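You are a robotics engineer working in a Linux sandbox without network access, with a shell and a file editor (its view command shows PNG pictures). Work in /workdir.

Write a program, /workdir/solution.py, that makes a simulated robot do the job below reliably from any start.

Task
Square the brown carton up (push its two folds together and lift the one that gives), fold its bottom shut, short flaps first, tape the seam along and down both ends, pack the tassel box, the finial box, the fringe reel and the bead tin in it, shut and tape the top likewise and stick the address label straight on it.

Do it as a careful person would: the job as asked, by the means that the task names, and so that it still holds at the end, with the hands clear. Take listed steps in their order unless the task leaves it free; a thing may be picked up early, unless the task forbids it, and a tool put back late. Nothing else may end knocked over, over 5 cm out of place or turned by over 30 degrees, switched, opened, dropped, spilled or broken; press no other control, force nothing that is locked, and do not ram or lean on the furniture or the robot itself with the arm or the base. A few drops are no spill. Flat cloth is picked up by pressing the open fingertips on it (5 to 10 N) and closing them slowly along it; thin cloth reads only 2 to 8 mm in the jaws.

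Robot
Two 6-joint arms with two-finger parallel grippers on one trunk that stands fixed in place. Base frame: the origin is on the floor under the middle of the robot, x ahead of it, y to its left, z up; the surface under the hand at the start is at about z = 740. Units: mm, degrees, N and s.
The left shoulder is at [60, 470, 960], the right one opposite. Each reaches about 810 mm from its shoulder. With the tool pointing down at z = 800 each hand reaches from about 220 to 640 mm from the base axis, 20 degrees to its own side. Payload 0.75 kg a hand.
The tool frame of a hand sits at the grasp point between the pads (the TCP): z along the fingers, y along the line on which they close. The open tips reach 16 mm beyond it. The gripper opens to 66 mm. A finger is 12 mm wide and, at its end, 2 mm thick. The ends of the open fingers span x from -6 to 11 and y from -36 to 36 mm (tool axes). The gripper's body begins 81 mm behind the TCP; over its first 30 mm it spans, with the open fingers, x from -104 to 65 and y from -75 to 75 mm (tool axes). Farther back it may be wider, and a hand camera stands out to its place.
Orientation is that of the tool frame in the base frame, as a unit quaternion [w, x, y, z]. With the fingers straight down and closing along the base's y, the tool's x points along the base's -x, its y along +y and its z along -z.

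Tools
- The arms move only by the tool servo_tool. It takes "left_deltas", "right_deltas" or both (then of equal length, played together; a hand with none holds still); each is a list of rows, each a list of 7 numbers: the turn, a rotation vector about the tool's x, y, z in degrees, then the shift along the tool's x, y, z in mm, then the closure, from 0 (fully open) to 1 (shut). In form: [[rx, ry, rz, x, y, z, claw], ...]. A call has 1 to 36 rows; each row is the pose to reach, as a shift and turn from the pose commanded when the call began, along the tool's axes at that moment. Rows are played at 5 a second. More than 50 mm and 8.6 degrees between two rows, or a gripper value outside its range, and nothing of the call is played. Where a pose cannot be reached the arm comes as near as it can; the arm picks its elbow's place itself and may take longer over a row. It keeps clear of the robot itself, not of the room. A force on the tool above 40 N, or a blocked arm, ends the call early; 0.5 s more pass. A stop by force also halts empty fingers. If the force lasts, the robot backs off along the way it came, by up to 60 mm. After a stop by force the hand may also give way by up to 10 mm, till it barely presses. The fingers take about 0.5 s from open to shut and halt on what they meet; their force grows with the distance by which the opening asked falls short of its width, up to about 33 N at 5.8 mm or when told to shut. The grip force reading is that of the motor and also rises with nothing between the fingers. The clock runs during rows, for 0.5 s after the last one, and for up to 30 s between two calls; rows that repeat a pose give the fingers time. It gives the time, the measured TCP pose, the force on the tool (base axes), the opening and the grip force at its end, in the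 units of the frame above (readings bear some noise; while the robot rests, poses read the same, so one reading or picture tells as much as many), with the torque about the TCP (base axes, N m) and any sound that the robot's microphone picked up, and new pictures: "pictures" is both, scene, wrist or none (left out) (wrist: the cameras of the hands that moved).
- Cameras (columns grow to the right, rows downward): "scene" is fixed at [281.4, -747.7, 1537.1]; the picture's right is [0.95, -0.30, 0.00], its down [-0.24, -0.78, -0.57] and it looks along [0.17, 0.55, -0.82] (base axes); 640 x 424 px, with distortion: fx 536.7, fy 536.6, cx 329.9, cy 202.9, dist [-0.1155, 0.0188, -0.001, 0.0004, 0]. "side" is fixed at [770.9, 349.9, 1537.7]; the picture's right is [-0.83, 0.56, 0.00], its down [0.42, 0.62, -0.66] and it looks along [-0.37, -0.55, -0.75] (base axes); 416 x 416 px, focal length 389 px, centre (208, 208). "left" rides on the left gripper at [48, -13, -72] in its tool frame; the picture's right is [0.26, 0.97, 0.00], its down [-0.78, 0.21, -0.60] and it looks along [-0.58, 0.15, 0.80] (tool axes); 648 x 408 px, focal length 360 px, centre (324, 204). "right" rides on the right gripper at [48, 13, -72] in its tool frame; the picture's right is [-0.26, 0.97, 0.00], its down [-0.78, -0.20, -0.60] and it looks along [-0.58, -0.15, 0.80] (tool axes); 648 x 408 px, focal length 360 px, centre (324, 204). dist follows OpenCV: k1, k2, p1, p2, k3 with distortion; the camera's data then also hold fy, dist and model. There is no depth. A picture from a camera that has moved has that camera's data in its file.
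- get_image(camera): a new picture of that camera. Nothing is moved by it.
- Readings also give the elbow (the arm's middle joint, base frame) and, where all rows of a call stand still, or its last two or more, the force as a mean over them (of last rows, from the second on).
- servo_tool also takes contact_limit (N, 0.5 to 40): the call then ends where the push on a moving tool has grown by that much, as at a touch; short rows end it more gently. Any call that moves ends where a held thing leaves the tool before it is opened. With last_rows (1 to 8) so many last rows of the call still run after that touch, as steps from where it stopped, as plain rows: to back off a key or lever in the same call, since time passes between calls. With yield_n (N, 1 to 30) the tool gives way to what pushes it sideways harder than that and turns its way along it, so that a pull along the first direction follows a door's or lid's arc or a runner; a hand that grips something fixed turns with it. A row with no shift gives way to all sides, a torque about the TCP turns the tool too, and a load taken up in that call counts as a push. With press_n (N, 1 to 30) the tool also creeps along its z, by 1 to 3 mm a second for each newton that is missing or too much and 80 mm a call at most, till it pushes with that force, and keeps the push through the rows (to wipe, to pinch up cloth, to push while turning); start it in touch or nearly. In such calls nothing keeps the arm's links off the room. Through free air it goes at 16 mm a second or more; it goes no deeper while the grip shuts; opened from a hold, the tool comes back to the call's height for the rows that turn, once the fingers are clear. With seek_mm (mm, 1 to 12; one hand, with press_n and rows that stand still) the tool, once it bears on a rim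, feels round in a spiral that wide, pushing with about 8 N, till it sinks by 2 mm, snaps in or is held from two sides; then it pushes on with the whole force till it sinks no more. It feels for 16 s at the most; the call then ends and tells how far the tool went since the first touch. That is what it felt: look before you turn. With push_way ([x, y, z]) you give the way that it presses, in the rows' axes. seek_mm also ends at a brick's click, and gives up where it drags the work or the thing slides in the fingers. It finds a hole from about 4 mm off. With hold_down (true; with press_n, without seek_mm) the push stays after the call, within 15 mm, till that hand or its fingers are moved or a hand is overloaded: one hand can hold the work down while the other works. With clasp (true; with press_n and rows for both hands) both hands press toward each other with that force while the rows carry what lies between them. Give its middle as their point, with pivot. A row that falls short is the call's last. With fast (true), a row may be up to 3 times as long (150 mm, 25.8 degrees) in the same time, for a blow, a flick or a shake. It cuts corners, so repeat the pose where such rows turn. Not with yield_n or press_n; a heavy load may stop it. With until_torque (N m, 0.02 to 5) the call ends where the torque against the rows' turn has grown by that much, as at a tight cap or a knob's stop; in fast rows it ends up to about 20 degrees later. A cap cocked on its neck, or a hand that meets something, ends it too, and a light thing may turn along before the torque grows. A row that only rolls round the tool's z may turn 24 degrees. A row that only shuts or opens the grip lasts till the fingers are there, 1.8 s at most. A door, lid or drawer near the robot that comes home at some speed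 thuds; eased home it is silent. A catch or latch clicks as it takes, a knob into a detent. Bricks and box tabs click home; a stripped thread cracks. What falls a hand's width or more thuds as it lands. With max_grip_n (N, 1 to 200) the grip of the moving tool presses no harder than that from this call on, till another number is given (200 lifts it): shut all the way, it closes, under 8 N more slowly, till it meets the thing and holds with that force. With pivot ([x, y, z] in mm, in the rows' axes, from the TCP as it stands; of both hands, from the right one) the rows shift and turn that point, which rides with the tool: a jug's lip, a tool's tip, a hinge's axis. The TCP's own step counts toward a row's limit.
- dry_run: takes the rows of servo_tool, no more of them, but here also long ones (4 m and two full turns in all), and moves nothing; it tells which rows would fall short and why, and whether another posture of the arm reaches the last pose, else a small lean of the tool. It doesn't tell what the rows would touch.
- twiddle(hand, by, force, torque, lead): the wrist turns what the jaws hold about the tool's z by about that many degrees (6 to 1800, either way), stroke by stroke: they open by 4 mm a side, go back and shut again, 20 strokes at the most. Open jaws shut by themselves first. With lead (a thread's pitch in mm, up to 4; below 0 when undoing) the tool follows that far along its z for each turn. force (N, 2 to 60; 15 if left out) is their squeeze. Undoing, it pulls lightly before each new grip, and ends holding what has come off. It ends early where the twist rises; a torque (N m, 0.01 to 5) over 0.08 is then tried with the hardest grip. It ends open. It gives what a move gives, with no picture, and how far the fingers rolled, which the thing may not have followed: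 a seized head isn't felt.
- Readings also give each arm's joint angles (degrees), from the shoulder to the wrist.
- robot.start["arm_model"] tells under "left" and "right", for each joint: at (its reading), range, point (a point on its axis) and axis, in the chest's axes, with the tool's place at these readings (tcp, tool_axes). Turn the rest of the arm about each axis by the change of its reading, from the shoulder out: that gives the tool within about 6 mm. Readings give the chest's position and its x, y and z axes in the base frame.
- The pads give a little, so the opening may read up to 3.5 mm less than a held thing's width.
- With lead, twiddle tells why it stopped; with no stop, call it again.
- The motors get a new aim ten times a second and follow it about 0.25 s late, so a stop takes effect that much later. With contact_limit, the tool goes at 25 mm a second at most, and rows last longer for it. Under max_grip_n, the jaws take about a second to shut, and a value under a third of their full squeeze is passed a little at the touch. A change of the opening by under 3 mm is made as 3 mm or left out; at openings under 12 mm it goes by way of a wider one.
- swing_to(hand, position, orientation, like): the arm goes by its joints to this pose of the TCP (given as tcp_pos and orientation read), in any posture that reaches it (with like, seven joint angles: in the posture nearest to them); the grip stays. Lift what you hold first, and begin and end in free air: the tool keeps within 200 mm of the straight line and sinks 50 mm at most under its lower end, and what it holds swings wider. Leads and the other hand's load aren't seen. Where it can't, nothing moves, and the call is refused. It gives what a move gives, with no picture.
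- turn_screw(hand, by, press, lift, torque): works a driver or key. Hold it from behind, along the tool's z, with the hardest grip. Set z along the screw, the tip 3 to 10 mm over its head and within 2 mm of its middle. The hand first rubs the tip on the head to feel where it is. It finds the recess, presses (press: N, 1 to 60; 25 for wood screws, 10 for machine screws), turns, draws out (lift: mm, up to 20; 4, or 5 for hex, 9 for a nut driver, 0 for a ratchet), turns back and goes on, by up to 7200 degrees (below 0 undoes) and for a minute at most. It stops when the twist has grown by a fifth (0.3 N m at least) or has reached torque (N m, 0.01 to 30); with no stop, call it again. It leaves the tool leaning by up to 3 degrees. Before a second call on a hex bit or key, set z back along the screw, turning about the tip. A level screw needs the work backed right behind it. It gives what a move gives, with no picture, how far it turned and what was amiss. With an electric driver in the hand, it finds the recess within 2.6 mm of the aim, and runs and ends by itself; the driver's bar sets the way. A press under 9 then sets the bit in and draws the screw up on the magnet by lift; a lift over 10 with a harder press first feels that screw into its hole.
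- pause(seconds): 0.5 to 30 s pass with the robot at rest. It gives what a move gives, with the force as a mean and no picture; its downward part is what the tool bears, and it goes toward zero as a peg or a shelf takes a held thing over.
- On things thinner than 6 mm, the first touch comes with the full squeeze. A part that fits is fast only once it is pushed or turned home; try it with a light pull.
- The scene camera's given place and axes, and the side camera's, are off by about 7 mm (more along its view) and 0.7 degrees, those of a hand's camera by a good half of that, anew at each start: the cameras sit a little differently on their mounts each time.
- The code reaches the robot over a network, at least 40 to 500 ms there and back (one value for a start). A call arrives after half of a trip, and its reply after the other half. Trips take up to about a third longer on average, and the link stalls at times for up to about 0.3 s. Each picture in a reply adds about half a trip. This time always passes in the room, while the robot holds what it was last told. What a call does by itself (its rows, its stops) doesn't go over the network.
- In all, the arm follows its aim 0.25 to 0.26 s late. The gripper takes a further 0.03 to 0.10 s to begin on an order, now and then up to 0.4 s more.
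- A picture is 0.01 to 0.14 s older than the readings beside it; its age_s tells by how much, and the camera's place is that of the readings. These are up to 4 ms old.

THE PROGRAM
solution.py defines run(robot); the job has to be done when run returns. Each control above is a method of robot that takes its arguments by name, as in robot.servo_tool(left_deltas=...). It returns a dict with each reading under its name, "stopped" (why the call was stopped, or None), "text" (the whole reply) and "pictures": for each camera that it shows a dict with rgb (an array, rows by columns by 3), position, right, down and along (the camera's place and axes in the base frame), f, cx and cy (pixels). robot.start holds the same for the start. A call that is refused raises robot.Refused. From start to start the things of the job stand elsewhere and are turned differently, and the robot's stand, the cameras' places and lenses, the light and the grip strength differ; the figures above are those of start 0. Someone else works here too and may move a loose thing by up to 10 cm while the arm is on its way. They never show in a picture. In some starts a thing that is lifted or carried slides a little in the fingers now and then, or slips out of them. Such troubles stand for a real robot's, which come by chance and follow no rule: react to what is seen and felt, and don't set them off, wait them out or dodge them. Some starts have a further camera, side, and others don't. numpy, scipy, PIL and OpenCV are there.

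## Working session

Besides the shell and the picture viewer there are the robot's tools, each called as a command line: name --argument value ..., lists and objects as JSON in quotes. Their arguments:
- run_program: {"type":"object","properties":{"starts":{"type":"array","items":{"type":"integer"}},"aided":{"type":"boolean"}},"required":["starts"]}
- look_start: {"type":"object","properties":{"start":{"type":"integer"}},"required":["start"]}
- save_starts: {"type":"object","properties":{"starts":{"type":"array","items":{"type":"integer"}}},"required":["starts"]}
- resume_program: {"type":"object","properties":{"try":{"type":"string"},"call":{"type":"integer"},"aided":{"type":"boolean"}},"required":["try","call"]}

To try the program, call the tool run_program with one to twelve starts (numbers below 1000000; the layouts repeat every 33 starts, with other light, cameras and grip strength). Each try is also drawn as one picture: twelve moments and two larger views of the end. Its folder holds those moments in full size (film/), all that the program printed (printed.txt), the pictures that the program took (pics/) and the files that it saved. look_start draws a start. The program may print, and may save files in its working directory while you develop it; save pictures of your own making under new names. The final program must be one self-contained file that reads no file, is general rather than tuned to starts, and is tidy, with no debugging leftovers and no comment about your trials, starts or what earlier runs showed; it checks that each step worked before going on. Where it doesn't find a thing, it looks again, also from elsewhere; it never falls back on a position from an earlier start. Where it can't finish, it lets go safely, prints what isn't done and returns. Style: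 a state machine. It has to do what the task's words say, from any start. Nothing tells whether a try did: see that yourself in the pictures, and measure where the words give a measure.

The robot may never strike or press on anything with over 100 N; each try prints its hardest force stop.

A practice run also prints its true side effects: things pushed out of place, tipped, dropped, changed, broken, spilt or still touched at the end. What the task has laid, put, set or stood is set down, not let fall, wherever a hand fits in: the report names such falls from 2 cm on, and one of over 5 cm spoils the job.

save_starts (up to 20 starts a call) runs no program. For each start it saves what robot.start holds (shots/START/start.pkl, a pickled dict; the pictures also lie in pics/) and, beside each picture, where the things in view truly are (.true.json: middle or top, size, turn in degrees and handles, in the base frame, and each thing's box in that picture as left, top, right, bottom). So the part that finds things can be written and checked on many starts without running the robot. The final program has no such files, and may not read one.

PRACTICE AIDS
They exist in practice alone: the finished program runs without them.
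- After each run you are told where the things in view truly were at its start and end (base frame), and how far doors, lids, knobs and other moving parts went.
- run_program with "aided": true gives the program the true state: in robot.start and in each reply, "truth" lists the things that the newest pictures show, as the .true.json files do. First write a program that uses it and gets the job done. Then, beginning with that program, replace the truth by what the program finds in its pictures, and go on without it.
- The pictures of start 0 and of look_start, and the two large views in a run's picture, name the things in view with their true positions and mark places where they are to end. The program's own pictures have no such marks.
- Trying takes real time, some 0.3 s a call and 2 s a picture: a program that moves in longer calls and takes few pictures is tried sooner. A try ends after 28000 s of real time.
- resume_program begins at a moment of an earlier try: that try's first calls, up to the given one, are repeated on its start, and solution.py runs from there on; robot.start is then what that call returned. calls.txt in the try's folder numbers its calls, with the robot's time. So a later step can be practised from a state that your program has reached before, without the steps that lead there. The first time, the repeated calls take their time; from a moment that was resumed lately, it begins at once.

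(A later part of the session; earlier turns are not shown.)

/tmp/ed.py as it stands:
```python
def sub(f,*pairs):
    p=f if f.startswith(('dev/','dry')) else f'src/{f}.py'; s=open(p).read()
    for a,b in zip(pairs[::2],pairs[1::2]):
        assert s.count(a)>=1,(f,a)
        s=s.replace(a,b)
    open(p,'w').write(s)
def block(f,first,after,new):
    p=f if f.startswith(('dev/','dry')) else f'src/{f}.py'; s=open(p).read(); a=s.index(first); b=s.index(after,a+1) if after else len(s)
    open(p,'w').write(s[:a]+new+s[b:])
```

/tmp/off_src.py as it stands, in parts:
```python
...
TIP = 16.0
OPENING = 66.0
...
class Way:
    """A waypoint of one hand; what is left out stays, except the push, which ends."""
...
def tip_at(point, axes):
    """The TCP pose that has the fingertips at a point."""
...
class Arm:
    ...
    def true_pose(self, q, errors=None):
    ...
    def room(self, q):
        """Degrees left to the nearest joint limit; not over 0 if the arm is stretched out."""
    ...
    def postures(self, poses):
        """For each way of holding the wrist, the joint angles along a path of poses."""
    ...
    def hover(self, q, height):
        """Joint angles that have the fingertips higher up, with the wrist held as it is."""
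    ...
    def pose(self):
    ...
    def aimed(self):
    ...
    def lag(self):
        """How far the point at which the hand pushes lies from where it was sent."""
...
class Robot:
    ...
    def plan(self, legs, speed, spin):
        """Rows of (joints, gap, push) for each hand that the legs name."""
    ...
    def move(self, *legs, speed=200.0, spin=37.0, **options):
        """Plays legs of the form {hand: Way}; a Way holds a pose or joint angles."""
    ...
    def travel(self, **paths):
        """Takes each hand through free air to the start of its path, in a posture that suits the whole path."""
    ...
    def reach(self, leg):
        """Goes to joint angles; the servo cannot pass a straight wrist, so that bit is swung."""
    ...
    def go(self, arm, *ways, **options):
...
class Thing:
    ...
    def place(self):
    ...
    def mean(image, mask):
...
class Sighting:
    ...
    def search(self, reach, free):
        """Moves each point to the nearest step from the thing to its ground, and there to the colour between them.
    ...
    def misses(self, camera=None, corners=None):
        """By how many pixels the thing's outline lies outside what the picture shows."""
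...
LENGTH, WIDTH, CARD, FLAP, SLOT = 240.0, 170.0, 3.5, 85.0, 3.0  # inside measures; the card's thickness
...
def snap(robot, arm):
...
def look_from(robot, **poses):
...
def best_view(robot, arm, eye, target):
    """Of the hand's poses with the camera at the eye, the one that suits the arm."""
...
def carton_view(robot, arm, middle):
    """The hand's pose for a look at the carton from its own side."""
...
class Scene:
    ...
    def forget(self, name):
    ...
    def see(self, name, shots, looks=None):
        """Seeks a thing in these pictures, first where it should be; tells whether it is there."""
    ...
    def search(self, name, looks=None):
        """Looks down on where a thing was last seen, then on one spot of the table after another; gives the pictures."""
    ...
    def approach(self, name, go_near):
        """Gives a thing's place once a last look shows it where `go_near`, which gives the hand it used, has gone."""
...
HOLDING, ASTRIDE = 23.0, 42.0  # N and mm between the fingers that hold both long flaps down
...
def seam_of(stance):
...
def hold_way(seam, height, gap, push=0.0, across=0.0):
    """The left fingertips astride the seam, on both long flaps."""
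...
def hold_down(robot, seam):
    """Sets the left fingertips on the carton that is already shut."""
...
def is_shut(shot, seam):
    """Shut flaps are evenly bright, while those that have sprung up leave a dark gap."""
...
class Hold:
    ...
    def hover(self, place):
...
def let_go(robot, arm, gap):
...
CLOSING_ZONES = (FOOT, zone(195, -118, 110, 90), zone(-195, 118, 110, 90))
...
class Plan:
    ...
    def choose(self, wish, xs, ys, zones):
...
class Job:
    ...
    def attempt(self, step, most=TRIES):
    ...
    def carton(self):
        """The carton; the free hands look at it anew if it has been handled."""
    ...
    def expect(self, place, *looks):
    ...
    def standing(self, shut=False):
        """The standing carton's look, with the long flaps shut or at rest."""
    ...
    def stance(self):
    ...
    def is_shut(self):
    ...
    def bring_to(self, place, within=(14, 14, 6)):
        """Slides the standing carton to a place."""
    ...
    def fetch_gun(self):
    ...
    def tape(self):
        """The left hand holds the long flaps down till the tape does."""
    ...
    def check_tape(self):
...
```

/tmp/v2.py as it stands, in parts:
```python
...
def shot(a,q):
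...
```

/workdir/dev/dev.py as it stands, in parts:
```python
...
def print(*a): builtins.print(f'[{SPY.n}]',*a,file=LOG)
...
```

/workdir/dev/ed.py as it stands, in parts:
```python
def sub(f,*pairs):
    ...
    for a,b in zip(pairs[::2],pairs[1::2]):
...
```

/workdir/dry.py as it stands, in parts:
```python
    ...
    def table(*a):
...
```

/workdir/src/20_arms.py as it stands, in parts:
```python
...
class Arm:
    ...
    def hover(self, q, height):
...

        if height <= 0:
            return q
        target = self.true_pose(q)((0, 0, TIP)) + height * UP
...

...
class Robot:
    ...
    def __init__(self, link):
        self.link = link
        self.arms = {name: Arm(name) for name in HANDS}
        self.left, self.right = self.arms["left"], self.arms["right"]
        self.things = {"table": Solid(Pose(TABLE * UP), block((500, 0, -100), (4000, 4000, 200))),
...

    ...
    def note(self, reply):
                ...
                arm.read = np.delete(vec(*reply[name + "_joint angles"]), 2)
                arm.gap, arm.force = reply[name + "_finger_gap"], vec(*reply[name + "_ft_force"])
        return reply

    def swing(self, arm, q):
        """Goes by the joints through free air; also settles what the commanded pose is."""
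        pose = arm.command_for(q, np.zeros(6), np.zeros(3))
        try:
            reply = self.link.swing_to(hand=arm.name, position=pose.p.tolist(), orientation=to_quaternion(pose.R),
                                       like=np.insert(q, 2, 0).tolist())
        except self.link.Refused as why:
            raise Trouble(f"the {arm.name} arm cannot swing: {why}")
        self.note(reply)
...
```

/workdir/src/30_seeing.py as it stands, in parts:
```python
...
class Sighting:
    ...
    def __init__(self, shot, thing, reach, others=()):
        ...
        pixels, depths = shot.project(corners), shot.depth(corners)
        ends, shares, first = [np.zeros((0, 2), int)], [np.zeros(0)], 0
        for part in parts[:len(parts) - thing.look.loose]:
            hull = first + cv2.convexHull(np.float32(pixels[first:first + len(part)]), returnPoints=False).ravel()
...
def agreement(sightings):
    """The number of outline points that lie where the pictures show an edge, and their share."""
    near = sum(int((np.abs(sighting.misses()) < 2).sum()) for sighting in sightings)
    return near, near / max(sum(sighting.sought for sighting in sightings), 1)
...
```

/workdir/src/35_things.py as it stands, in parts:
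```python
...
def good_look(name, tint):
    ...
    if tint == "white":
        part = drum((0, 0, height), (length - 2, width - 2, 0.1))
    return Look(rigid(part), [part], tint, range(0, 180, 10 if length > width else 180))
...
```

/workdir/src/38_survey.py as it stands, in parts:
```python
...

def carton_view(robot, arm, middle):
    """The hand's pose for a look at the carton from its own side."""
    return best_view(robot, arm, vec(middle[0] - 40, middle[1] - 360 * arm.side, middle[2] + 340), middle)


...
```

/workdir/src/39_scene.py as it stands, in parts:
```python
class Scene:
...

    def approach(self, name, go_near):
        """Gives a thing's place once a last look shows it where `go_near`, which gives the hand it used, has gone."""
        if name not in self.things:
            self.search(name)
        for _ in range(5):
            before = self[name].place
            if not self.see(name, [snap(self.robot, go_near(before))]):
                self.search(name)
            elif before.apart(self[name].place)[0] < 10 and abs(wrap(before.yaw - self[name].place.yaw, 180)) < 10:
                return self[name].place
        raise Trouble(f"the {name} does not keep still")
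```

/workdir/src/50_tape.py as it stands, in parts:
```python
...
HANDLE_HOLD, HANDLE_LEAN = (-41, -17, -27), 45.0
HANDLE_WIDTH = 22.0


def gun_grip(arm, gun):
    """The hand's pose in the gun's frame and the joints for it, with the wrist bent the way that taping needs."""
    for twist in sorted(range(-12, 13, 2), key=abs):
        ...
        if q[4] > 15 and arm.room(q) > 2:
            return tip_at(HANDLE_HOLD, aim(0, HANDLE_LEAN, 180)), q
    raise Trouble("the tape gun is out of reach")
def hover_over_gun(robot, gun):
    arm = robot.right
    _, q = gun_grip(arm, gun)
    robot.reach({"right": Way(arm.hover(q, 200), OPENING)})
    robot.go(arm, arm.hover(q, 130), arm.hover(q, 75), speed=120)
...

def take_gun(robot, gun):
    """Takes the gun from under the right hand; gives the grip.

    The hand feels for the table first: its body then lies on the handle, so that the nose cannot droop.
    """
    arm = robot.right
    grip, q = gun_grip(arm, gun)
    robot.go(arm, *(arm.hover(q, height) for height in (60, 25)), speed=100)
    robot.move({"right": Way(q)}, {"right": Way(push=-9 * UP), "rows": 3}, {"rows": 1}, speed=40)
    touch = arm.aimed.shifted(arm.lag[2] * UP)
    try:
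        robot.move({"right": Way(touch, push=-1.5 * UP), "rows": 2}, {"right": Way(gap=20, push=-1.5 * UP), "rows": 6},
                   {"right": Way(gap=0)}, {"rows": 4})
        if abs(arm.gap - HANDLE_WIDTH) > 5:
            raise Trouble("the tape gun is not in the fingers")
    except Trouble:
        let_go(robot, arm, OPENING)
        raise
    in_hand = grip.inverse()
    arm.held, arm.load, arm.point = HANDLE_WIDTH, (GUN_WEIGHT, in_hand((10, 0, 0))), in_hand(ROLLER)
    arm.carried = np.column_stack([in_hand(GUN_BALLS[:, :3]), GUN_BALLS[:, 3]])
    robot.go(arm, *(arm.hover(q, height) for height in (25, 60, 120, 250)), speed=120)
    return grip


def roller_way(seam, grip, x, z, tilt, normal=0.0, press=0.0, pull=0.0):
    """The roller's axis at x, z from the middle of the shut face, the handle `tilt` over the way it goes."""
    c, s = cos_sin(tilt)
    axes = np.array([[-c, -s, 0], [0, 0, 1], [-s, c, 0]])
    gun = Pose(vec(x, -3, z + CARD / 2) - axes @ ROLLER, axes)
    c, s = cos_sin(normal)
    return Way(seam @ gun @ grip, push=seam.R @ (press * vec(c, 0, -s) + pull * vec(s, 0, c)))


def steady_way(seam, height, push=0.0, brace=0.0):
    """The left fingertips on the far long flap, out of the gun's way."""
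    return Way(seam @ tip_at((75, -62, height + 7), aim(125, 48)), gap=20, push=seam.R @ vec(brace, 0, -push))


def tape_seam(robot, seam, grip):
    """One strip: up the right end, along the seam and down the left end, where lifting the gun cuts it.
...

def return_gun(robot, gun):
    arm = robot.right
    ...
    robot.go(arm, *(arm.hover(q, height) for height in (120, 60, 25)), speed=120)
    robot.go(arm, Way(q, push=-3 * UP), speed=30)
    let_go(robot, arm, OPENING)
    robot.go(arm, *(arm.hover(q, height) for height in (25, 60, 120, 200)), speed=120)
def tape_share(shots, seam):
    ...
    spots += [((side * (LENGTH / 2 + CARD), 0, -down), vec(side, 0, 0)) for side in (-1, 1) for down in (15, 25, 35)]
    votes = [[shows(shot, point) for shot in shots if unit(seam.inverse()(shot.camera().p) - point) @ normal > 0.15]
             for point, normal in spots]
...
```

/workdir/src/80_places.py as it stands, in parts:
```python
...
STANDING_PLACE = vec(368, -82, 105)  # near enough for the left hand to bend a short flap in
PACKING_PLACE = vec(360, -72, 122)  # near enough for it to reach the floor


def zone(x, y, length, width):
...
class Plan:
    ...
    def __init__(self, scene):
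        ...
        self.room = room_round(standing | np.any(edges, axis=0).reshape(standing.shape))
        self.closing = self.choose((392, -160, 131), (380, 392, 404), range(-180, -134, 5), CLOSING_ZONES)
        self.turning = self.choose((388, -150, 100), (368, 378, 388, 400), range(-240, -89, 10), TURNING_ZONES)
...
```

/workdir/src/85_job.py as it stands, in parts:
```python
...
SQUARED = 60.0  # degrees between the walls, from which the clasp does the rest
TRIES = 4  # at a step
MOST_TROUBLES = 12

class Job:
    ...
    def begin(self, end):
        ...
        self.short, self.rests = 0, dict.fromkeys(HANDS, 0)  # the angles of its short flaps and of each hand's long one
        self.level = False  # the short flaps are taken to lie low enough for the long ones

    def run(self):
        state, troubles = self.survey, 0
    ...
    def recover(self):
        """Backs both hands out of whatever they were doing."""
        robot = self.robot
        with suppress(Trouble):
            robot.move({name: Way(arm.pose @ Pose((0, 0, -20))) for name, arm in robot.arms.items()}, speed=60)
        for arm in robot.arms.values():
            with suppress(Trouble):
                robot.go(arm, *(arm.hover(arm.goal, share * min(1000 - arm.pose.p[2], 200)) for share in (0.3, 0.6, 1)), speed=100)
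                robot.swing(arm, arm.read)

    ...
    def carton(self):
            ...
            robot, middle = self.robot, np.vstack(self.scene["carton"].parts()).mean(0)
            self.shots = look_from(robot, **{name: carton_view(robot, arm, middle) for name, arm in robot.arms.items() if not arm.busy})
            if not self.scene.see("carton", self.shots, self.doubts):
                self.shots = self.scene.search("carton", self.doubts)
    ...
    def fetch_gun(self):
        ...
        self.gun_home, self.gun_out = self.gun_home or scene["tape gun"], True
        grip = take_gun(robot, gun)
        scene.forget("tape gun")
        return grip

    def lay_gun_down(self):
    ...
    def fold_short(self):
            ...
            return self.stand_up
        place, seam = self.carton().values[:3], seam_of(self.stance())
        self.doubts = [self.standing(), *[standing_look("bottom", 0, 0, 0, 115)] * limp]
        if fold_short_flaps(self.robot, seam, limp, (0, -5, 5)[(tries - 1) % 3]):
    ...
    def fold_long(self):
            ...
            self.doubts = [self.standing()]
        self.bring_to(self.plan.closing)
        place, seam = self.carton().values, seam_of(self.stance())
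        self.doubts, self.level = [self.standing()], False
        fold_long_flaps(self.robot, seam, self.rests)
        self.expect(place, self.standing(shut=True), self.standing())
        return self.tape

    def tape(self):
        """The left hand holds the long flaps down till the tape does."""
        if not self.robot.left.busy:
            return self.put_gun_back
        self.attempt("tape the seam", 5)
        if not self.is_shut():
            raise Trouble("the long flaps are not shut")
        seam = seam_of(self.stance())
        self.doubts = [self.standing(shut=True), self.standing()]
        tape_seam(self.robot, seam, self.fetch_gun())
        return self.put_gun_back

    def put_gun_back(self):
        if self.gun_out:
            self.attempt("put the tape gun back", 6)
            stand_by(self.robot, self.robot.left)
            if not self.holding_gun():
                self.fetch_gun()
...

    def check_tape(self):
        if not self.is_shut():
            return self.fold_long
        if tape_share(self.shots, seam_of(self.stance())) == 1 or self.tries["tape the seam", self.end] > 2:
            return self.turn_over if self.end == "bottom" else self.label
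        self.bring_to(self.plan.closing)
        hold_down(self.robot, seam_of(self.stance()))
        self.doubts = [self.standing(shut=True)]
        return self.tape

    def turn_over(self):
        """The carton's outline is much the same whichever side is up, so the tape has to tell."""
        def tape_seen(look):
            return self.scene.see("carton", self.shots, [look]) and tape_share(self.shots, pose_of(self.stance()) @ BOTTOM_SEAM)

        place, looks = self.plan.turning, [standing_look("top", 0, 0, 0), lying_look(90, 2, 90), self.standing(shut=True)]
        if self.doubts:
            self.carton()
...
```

View /workdir/v/a.png

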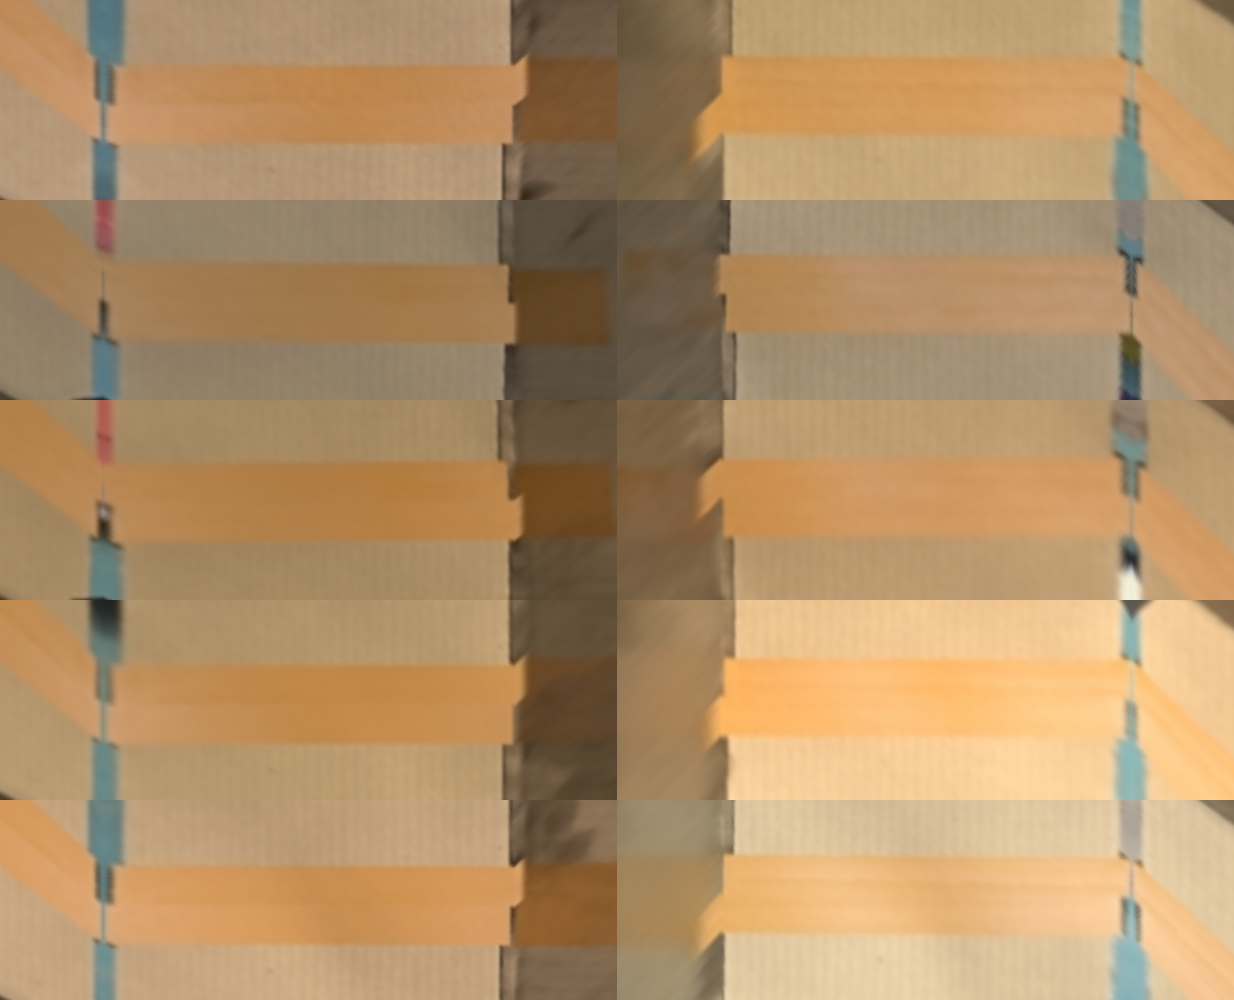

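```bash
cd /workdir && python3 - <<'E'
exec(open('dev/ed.py').read())
sub('20_arms','''        self.link = link
''','''        self.link = link
        self.heard = []
''','''                arm.gap, arm.force = reply[name + "_finger_gap"], vec(*reply[name + "_ft_force"])
        return reply
''','''                arm.gap, arm.force = reply[name + "_finger_gap"], vec(*reply[name + "_ft_force"])
        for line in reply["text"].splitlines():
            if line.startswith("heard"):
                self.heard += re.findall(r"\\w+", line)[1:]
        return reply

    def sounds(self):
        """What has been heard since the last asking."""
        heard, self.heard = self.heard, []
        return heard
''')
block('50_tape','def take_gun','def steady_way','''def take_gun(robot, gun):
    """Takes the gun from under the right hand; gives the grip.

    The fingertips feel for the table first: the hand's body then lies on the handle, so that the nose cannot droop.
    """
    arm = robot.right
    grip, q = gun_grip(arm, gun)
    robot.go(arm, *(arm.hover(q, height) for height in (60, 25)), speed=100)
    for height in range(6, -15, -5):
        robot.move({"right": Way(arm.true_pose(q).shifted(height * UP))}, {"rows": 1}, speed=40)
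        if arm.lag[2] > 4:
            break
    robot.move({"right": Way(arm.aimed.shifted((arm.lag[2] - 1) * UP)), "rows": 2}, {"right": Way(gap=20), "rows": 6},
               {"right": Way(gap=0)}, {"rows": 4})
    if abs(arm.gap - HANDLE_WIDTH) > 5:
        let_go(robot, arm, OPENING)
        raise Trouble("the tape gun is not in the fingers")
    in_hand = grip.inverse()
    arm.held, arm.load, arm.point = HANDLE_WIDTH, (GUN_WEIGHT, in_hand((10, 0, 0))), in_hand(ROLLER)
    arm.carried = np.column_stack([in_hand(GUN_BALLS[:, :3]), GUN_BALLS[:, 3]])
    robot.go(arm, *(arm.hover(q, height) for height in (25, 60, 120, 250)), speed=120)


def roller_way(seam, grip, x, z, tilt, normal=0.0, press=0.0, pull=0.0, skew=0.0):
    """The roller's axis at x, z from the middle of the shut face, the handle `tilt` over the way it goes."""
    c, s = cos_sin(tilt)
    axes = rot_z(skew) @ np.array([[-c, -s, 0], [0, 0, 1], [-s, c, 0]])
    gun = Pose(vec(x, 0, z + CARD / 2) - axes @ ROLLER, axes)
    c, s = cos_sin(normal)
    return Way(seam @ gun @ grip, push=seam.R @ (press * vec(c, 0, -s) + pull * vec(s, 0, c)))


def wall_tilts(arm, seam):
    """The gun's tilts at the upper edges of both end walls, as square to them as the arm reaches; None if it does not."""
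    def reached(x, z, tilts):
        for tilt in tilts:
            if max(arm.room(track[0]) for track in arm.postures([roller_way(seam, GUN_GRIP, x, z, tilt).pose])) > 9:
                return tilt
        return None

    return reached(-WALL_RUN, 8, range(144, 131, -3)), reached(WALL_RUN + 10, -4, range(18, 31, 3))


''')
sub('50_tape','''    """Takes the gun from under the right hand; gives the grip.
''','''    """Takes the gun from under the right hand.
''','''    grip, q = gun_grip(arm, gun)
    robot.go(arm, *(arm.hover(q, height) for height in (60, 25)), speed=100)''','''    q = gun_joints(arm, gun)
    robot.go(arm, *(arm.hover(q, height) for height in (60, 25)), speed=100)''','in_hand = grip.inverse()','in_hand = GUN_GRIP.inverse()',
'''HANDLE_WIDTH = 22.0
''','''HANDLE_WIDTH = 22.0
GUN_GRIP = tip_at(HANDLE_HOLD, aim(0, HANDLE_LEAN, 180))  # the hand's pose in the gun's frame
WALL_RUN, LEG = LENGTH / 2 + CARD + ROLLER_RADIUS, -50.0  # x of the roller on an end wall, and z at the strip's ends
''','''def gun_grip(arm, gun):
    """The hand's pose in the gun's frame and the joints for it, with the wrist bent the way that taping needs."""''','''def gun_joints(arm, gun):
    """The joint angles for taking the gun, with the wrist bent the way that taping needs."""''','return tip_at(HANDLE_HOLD, aim(0, HANDLE_LEAN, 180)), q','return q',
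'''    _, q = gun_grip(arm, gun)
    robot.reach({"right": Way(arm.hover(q, 200), OPENING)})''','''    q = gun_joints(arm, gun)
    robot.reach({"right": Way(arm.hover(q, 200), OPENING)})''','''    _, q = gun_grip(arm, gun)
''','''    q = gun_joints(arm, gun)
''','''    robot.go(arm, Way(q, push=-3 * UP), speed=30)
''','''    for height in range(6, -15, -5):
        robot.move({"right": Way(arm.true_pose(q).shifted(height * UP))}, {"rows": 1}, speed=40)
        if arm.lag[2] > 4:
            break
''')
block('50_tape','def tape_seam','def return_gun','''def tape_seam(robot, seam, rack, droop):
    """One strip: up the right end, along the seam and down the left end, where lifting the gun cuts it.

    Tells whether the tape was heard to unwind on each face, and not to tear between them. The roller has to lie flat,
    so it allows for the angle by which the end walls are racked and for that by which the gun may droop.
    The gun twists in the fingers unless it pushes lengthwise, so it is turned in the air at each edge.
    """
    def roller(x, z, tilt, *push):
        return roller_way(seam, grip, x, z, tilt, *push, skew=rack * (abs(tilt - 84) > 30))

    left, right = robot.left, robot.right
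    grip = Pose(HANDLE_HOLD, rot_y(-droop)) @ Pose(-vec(*HANDLE_HOLD)) @ GUN_GRIP
    wall, top, (first, last) = WALL_RUN, ROLLER_RADIUS, wall_tilts(right, seam)
    low, end = min(first - 4, 132), max(last + 2, 28)
    robot.travel(right=[roller(-155, 70, 100), roller(-wall, LEG, low), roller(0, top, 80), roller(wall, LEG, end)])
    robot.go(right, roller(-162, 0, low - 10), roller(-150, LEG, low))
    holding = left.pose((0, 0, TIP))
    robot.move({"right": roller(-wall, LEG, low)}, {"right": roller(-wall, LEG, low, 0, WALL_PRESS), "rows": 4},
               {"right": roller(-wall, -34, low + (first - low) / 3, 0, WALL_PRESS)}, speed=30)
    begun = robot.sounds()[-1:] == ["rip"]
    robot.go(right, roller(-wall, 0, first, 0, WALL_PRESS), speed=30)
    robot.go(right, roller(-126, 14, first, 0, 2.5), roller(-116, 26, first - 6), speed=30)
    along = seam.R[:, 0]
    seam = seam.shifted(along * 0.6 * np.clip((left.pose((0, 0, TIP)) - holding) @ along, -12, 12))
    robot.go(right, roller(-112, 27, 84), roller(-111, 23, 84))
    robot.move({"right": roller(-111, top, 84, 90, 6), "rows": 5}, {"rows": 2},
               {"right": roller(-10, top, 80, 90, 6, 0.5)}, speed=40)
    longer = (seam.inverse() @ right.pose @ grip.inverse())(ROLLER)[2] - top - CARD / 2
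    grip = grip.shifted(vec(-np.clip(longer, -6, 6), 0, 0))
    robot.go(left, hold_way(seam, 30, ASTRIDE), steady_way(seam, 30), steady_way(seam, 0), speed=100)
    robot.move({"left": steady_way(seam, 0, 22), "rows": 3}, {"right": roller(110, top, 78, 90, 7, 0.5)},
               {"right": roller(128, 9, 78, 90, 7, 0.5)}, {"right": roller(146, 6, 78)}, speed=40)
    robot.go(right, roller(146, -4, last))
    robot.move({"right": roller(wall, -4, last), "rows": 2},
               {"right": roller(wall, -4, last, 180, WALL_PRESS), "left": steady_way(seam, 0, 22, 2), "rows": 5}, {"rows": 2}, speed=30)
    across = robot.sounds()
    robot.go(right, roller(wall, -34, end - (end - last) / 3, 180, WALL_PRESS), speed=30)
    down = robot.sounds()
    robot.move({"right": roller(wall, LEG, end, 180, WALL_PRESS)}, {"rows": 2}, speed=30)
    robot.move({"right": roller(148, LEG + 5, end + 4), "left": steady_way(seam, 0, 10), "rows": 3},
               {"right": roller(164, -20, 45)}, {"right": roller(162, 45, 55)}, {"right": roller(90, 110, 70)},
               {"right": roller(-20, 140, 85), "left": steady_way(seam, 80)}, speed=120)
    return begun and across.count("rip") > 4 and "rip" in down and "snap" not in across + down


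''')
sub('50_tape','@ normal > 0.15]','@ normal > 0.28]')
s=open('src/50_tape.py').read()
touch='''    for height in range(6, -15, -5):
        robot.move({"right": Way(arm.true_pose(q).shifted(height * UP))}, {"rows": 1}, speed=40)
        if arm.lag[2] > 4:
            break
'''
assert s.count(touch)==2
s=s.replace(touch,'    touch_down(robot, arm, q)\n').replace('def take_gun','''def touch_down(robot, arm, q):
    """Lowers the hand to about these joint angles, till it is felt to rest on the table."""
    for height in range(6, -15, -5):
        robot.move({arm.name: Way(arm.true_pose(q).shifted(height * UP))}, {"rows": 1}, speed=40)
        if arm.lag[2] > 4:
            break
    robot.move({arm.name: Way(arm.aimed.shifted((arm.lag[2] - 1) * UP)), "rows": 2})


def take_gun''').replace('''    robot.move({"right": Way(arm.aimed.shifted((arm.lag[2] - 1) * UP)), "rows": 2}, {"right": Way(gap=20), "rows": 6},
               {"right": Way(gap=0)}, {"rows": 4})''','''    robot.move({"right": Way(gap=20), "rows": 6}, {"right": Way(gap=0)}, {"rows": 4})''')
open('src/50_tape.py','w').write(s)
sub('30_seeing','''        ends, shares, first = [np.zeros((0, 2), int)], [np.zeros(0)], 0
''','''        self.slack = max(2, 1.5 * shot.focal / max(depths.mean(), 100))  # the pixels by which a good fit may miss
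        ends, shares, first = [np.zeros((0, 2), int)], [np.zeros(0)], 0
''','np.abs(sighting.misses()) < 2)','np.abs(sighting.misses()) < sighting.slack)')
sub('35_things','(length - 2, width - 2, 0.1)','(length - 3, width - 3, 0.1)')
block('39_scene','    def approach',None,'''    def approach(self, name, go_near):
        """Gives a thing's place once a last look shows it where `go_near`, which gives the hand it used, has gone.

        If that look cannot make it out, two looks from afar will do.
        """
        if name not in self.things:
            self.search(name)
        looks = 0
        for _ in range(6):
            before = self[name].place
            sure = self.see(name, [snap(self.robot, go_near(before))]) or looks > 1
            if not sure:
                self.search(name)
            still = before.apart(self[name].place)[0] < 10 and abs(wrap(before.yaw - self[name].place.yaw, 180)) < 10
            if sure and still:
                return self[name].place
            looks = (looks + 1) * still
        raise Trouble(f"the {name} does not keep still")
''')
sub('38_survey','''def carton_view(robot, arm, middle):
    """The hand's pose for a look at the carton from its own side."""
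    return best_view(robot, arm, vec(middle[0] - 40, middle[1] - 360 * arm.side, middle[2] + 340), middle)
''','''def carton_view(robot, arm, middle, ahead=-40, aside=360, up=340):
    """The hand's pose for a look at the carton from its own side."""
    return best_view(robot, arm, middle + (ahead, -aside * arm.side, up), middle)
''')
sub('80_places','''self.choose((392, -160, 131), (380, 392, 404), range(-180, -134, 5), CLOSING_ZONES)''','''self.choose((382, -152, 130), (372, 382, 392), range(-172, -131, 5), CLOSING_ZONES)''',
'''PACKING_PLACE = vec(360, -72, 122)  # near enough for it to reach the floor
''','''PACKING_PLACE = vec(360, -72, 122)  # near enough for it to reach the floor
FOLD_DRIFT = vec(9, -10, 5)  # by which folding the long flaps shifts the carton
''')
sub('85_job','''            self.shots = look_from(robot, **{name: carton_view(robot, arm, middle) for name, arm in robot.arms.items() if not arm.busy})
''','''            free = [arm for arm in robot.arms.values() if not arm.busy]
            self.shots = look_from(robot, **{free[0].name: carton_view(robot, free[0], middle, -50, 130, 420)}) if len(free) == 1 else []
            self.shots += look_from(robot, **{arm.name: carton_view(robot, arm, middle) for arm in free})
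''','''        self.level = False  # the short flaps are taken to lie low enough for the long ones
''','''        self.level = False  # the short flaps are taken to lie low enough for the long ones
        self.unbroken = False  # a strip of tape has been heard to run all the way
''','''        robot = self.robot
        with suppress(Trouble):
            robot.move({name: Way(arm.pose @ Pose((0, 0, -20)))''','''        robot = self.robot
        for arm in robot.arms.values():
            if not arm.held and arm.gap > arm.gap_goal + 8:
                with suppress(Trouble):
                    let_go(robot, arm, OPENING)
        with suppress(Trouble):
            robot.move({name: Way(arm.pose @ Pose((0, 0, -20)))''','''        grip = take_gun(robot, gun)
        scene.forget("tape gun")
        return grip
''','''        take_gun(robot, gun)
        scene.forget("tape gun")
''','''        self.bring_to(self.plan.closing)
        place, seam''','''        self.bring_to(self.plan.closing, (9, 9, 4))
        place, seam''','''        self.expect(place, self.standing(shut=True), self.standing())
        return self.tape''','''        self.expect(place + FOLD_DRIFT, self.standing(shut=True), self.standing())
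        return self.tape''','''        place, seam = self.carton().values, seam_of(self.stance())
        self.doubts, self.level''','''        place, seam = self.carton().values[:3], seam_of(self.stance())
        self.doubts, self.level''')
block('85_job','    def tape(self)','    def put_gun_back','''    def tape(self):
        """The left hand holds the long flaps down till the tape does."""
        if not self.robot.left.busy:
            return self.put_gun_back
        self.attempt("get at the seam", 7)
        if not self.is_shut():
            raise Trouble("the long flaps are not shut")
        seam, rack = seam_of(self.stance()), np.clip(0.8 * (90 - self.carton().values[3]), -3, 3)
        if None in wall_tilts(self.robot.right, seam):
            raise Trouble("the seam is out of the gun's reach")
        self.doubts = [self.standing(shut=True), self.standing()]
        self.fetch_gun()
        droop = DROOPS[self.attempt("tape the seam", len(DROOPS)) - 1]
        self.unbroken |= tape_seam(self.robot, seam, rack, droop)
        return self.put_gun_back

''')
block('85_job','    def check_tape','    def turn_over','''    def check_tape(self):
        """The strip has to show all the way; unless it was also heard to run unbroken, more of them are laid."""
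        if not self.is_shut():
            return self.fold_long
        robot, seam, strips = self.robot, seam_of(self.stance()), self.tries["tape the seam", self.end]
        share = tape_share(self.shots + look_from(robot, right=carton_view(robot, robot.right, seam((-60, 0, 0)), 90, 280, 220)), seam)
        whole = share > 0.92 if self.unbroken else share == 1 and strips > 2
        if whole or strips >= len(DROOPS):
            if not whole:
                print(f"Not done: the tape on the carton's {self.end} is not whole.")
            return self.turn_over if self.end == "bottom" else self.label
        self.bring_to(self.plan.closing + FOLD_DRIFT, (12, 12, 4))
        hold_down(robot, seam_of(self.stance()))
        self.doubts = [self.standing(shut=True)]
        return self.tape

''')
sub('85_job','''TRIES = 4  # at a step
''','''DROOPS = (0, 0, 2.5, -2.5)  # degrees of the gun in the fingers that each strip on a seam allows for
TRIES = 4  # at a step
''')
E
head -20 src/10_geometry.py; cat dry.py; python3 pic.py -c 3 -s 0.66 068_start18 $(python3 -c "
from pic import *
print(*[k for k in files('068_start18') if k>315 and 'sc' not in files('068_start18')[k] and 'side' not in files('068_start18')[k]][:5])") 
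```

```text
from collections import Counter
from contextlib import contextmanager, suppress
from itertools import product

import cv2
import numpy as np
from numpy.lib.stride_tricks import sliding_window_view
from scipy.ndimage import map_coordinates
from scipy.optimize import least_squares
from scipy.spatial.transform import Rotation

# ---------------------------------------------------------------- geometry

TABLE = 740.0
HANDS = ("left", "right")
UP = np.array([0.0, 0.0, 1.0])


def vec(*values):
    return np.array(values, float)
# dry.py [starts..] : the whole job offline, kinematic, with the truth for vision; prints the least clearances of each step
import sys
exec(open('/workdir/dev/off.py').read()); exec(open('/workdir/dev/col.py').read())
from truth import things
TABLES=pickle.load(open('/workdir/dev/tables.pkl','rb'))
def layout(s):
    T=things(s)
    for f in sorted(glob.glob(f'/workdir/runs/*_start{s}/survey.pkl'))[-1:]: T={**T,**pickle.load(open(f,'rb'))[1]}
    for f in sorted(glob.glob(f'/workdir/runs/*_start{s}/truth0.pkl'))[-1:]: T={**T,**pickle.load(open(f,'rb'))}
    L={n:vec(*T[t]['centre'][:2],wrap(T[t]['yaw']+{'carton':180,'label':90}.get(n,0))) for n,t in TN.items() if t in T}
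    L.setdefault('carton',vec(L['label'][0]-100,L['label'][1]-250,90))
    L.setdefault('tape gun',vec(*on_table(*L['carton'])((-400,-30,0))[:2],5))
    return L
LIMIT=8; VERBOSE='-v' in sys.argv
def dry(s):
    g=globals(); L=layout(s); job=Job(FakeLink(s)); r=job.robot; d=Dry(r); g['D']=d; d.scene=job.scene; out=[]
    g['snap']=lambda *a:type('S',(),{'shows':lambda *a:True})(); g['is_shut']=lambda *a:True; g['tape_share']=lambda *a:1; g['locate']=lambda sh,l,o,e:Thing(l[0],*e); g['print']=lambda *a:0 if 'askew' in a[0] else __builtins__.print(*a)
    g['calibrate']=lambda *a:{n:Thing(LOOKS[n],*v) for n,v in L.items()}
    def table(*a):
        if s in TABLES: return TABLES[s]
        P=np.array(list(L.values())); x=max(185,min(290,P[1:,0].min()-45)); return (MAP[...,0]>x)&(MAP[...,1]<max(P[:,1].max()+130,300))
    g['table_in']=table
    job.scene.see=lambda name,shots,looks=None:(looks and job.scene.note(name,Thing(looks[0],*job.scene[name].values[:3]))) or True
    def watch(fn,skip=(),grip=None):
        meth=fn in('hover','pick','put'); f=ORIG.setdefault(fn,getattr(Hold,fn) if meth else g[fn])
        def w(*a,**k):
            old=d.skip; nm=a[0].name if meth else a[1] if fn=='stow' else ''; d.skip=set(skip)|{nm}
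            if fn=='pick': d.grip=GOODS[nm][1]
            if fn=='take_gun': d.grip=22
            f0=len(d.frames)
            try: res=f(*a,**k)
            finally:
                t=d.take(LIMIT); d.skip=old
                if t or VERBOSE: out.append(f'{fn} {nm[:4]}@{f0}-{len(d.frames)} {t}')
            if fn=='take_gun': d.gun=res
            if fn in('put','stow','return_gun'): d.grip=None
            if fn=='put': parks.append((nm[:4],a[0].arm.name[0],int(a[0].lean),*a[1].p[:2].round().astype(int).tolist()))
            if fn=='drag_carton': parks.append(('drag',*np.round(a[2][-1]).astype(int).tolist()))
            return res
        setattr(Hold,fn,w) if meth else g.__setitem__(fn,w)
    parks=[]
    for fn in ('look_from','hover','pick','put','hover_over_gun','return_gun'): watch(fn)
    for fn in ('drag_carton','start_folds','square_carton','turn_carton','slide_carton','fold_short_flaps','fold_long_flaps','tape_seam','stow','stick_label'): watch(fn,['carton'])
    watch('take_gun',['tape gun']); watch('take_label',['label'])
    job.recover=lambda:(_ for _ in ()).throw(SystemExit)
    t0=time.time()
    try: job.run()
    except SystemExit: pass
    p=job.plan
    print(f'#{s} {"" if d.rows>2500 else "INCOMPLETE"} {d.rows/5:.0f}s {d.calls}c cpu{time.time()-t0:.0f} open',p.opening.round(),'E',p.closing[:2],'turn',p.turning[:2],parks)
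    for o in out: print('     ',o)
    sys.stdout.flush(); return job,d
ORIG={}
if __name__=='__main__':
    A=sys.argv[1:]; idx=[int(a[1:]) for a in A if a[0]=='@']
    for s in [int(a) for a in A if a.isdigit()]: job,d=dry(s)
    if idx: draw([d.frames[i] for i in idx])
```

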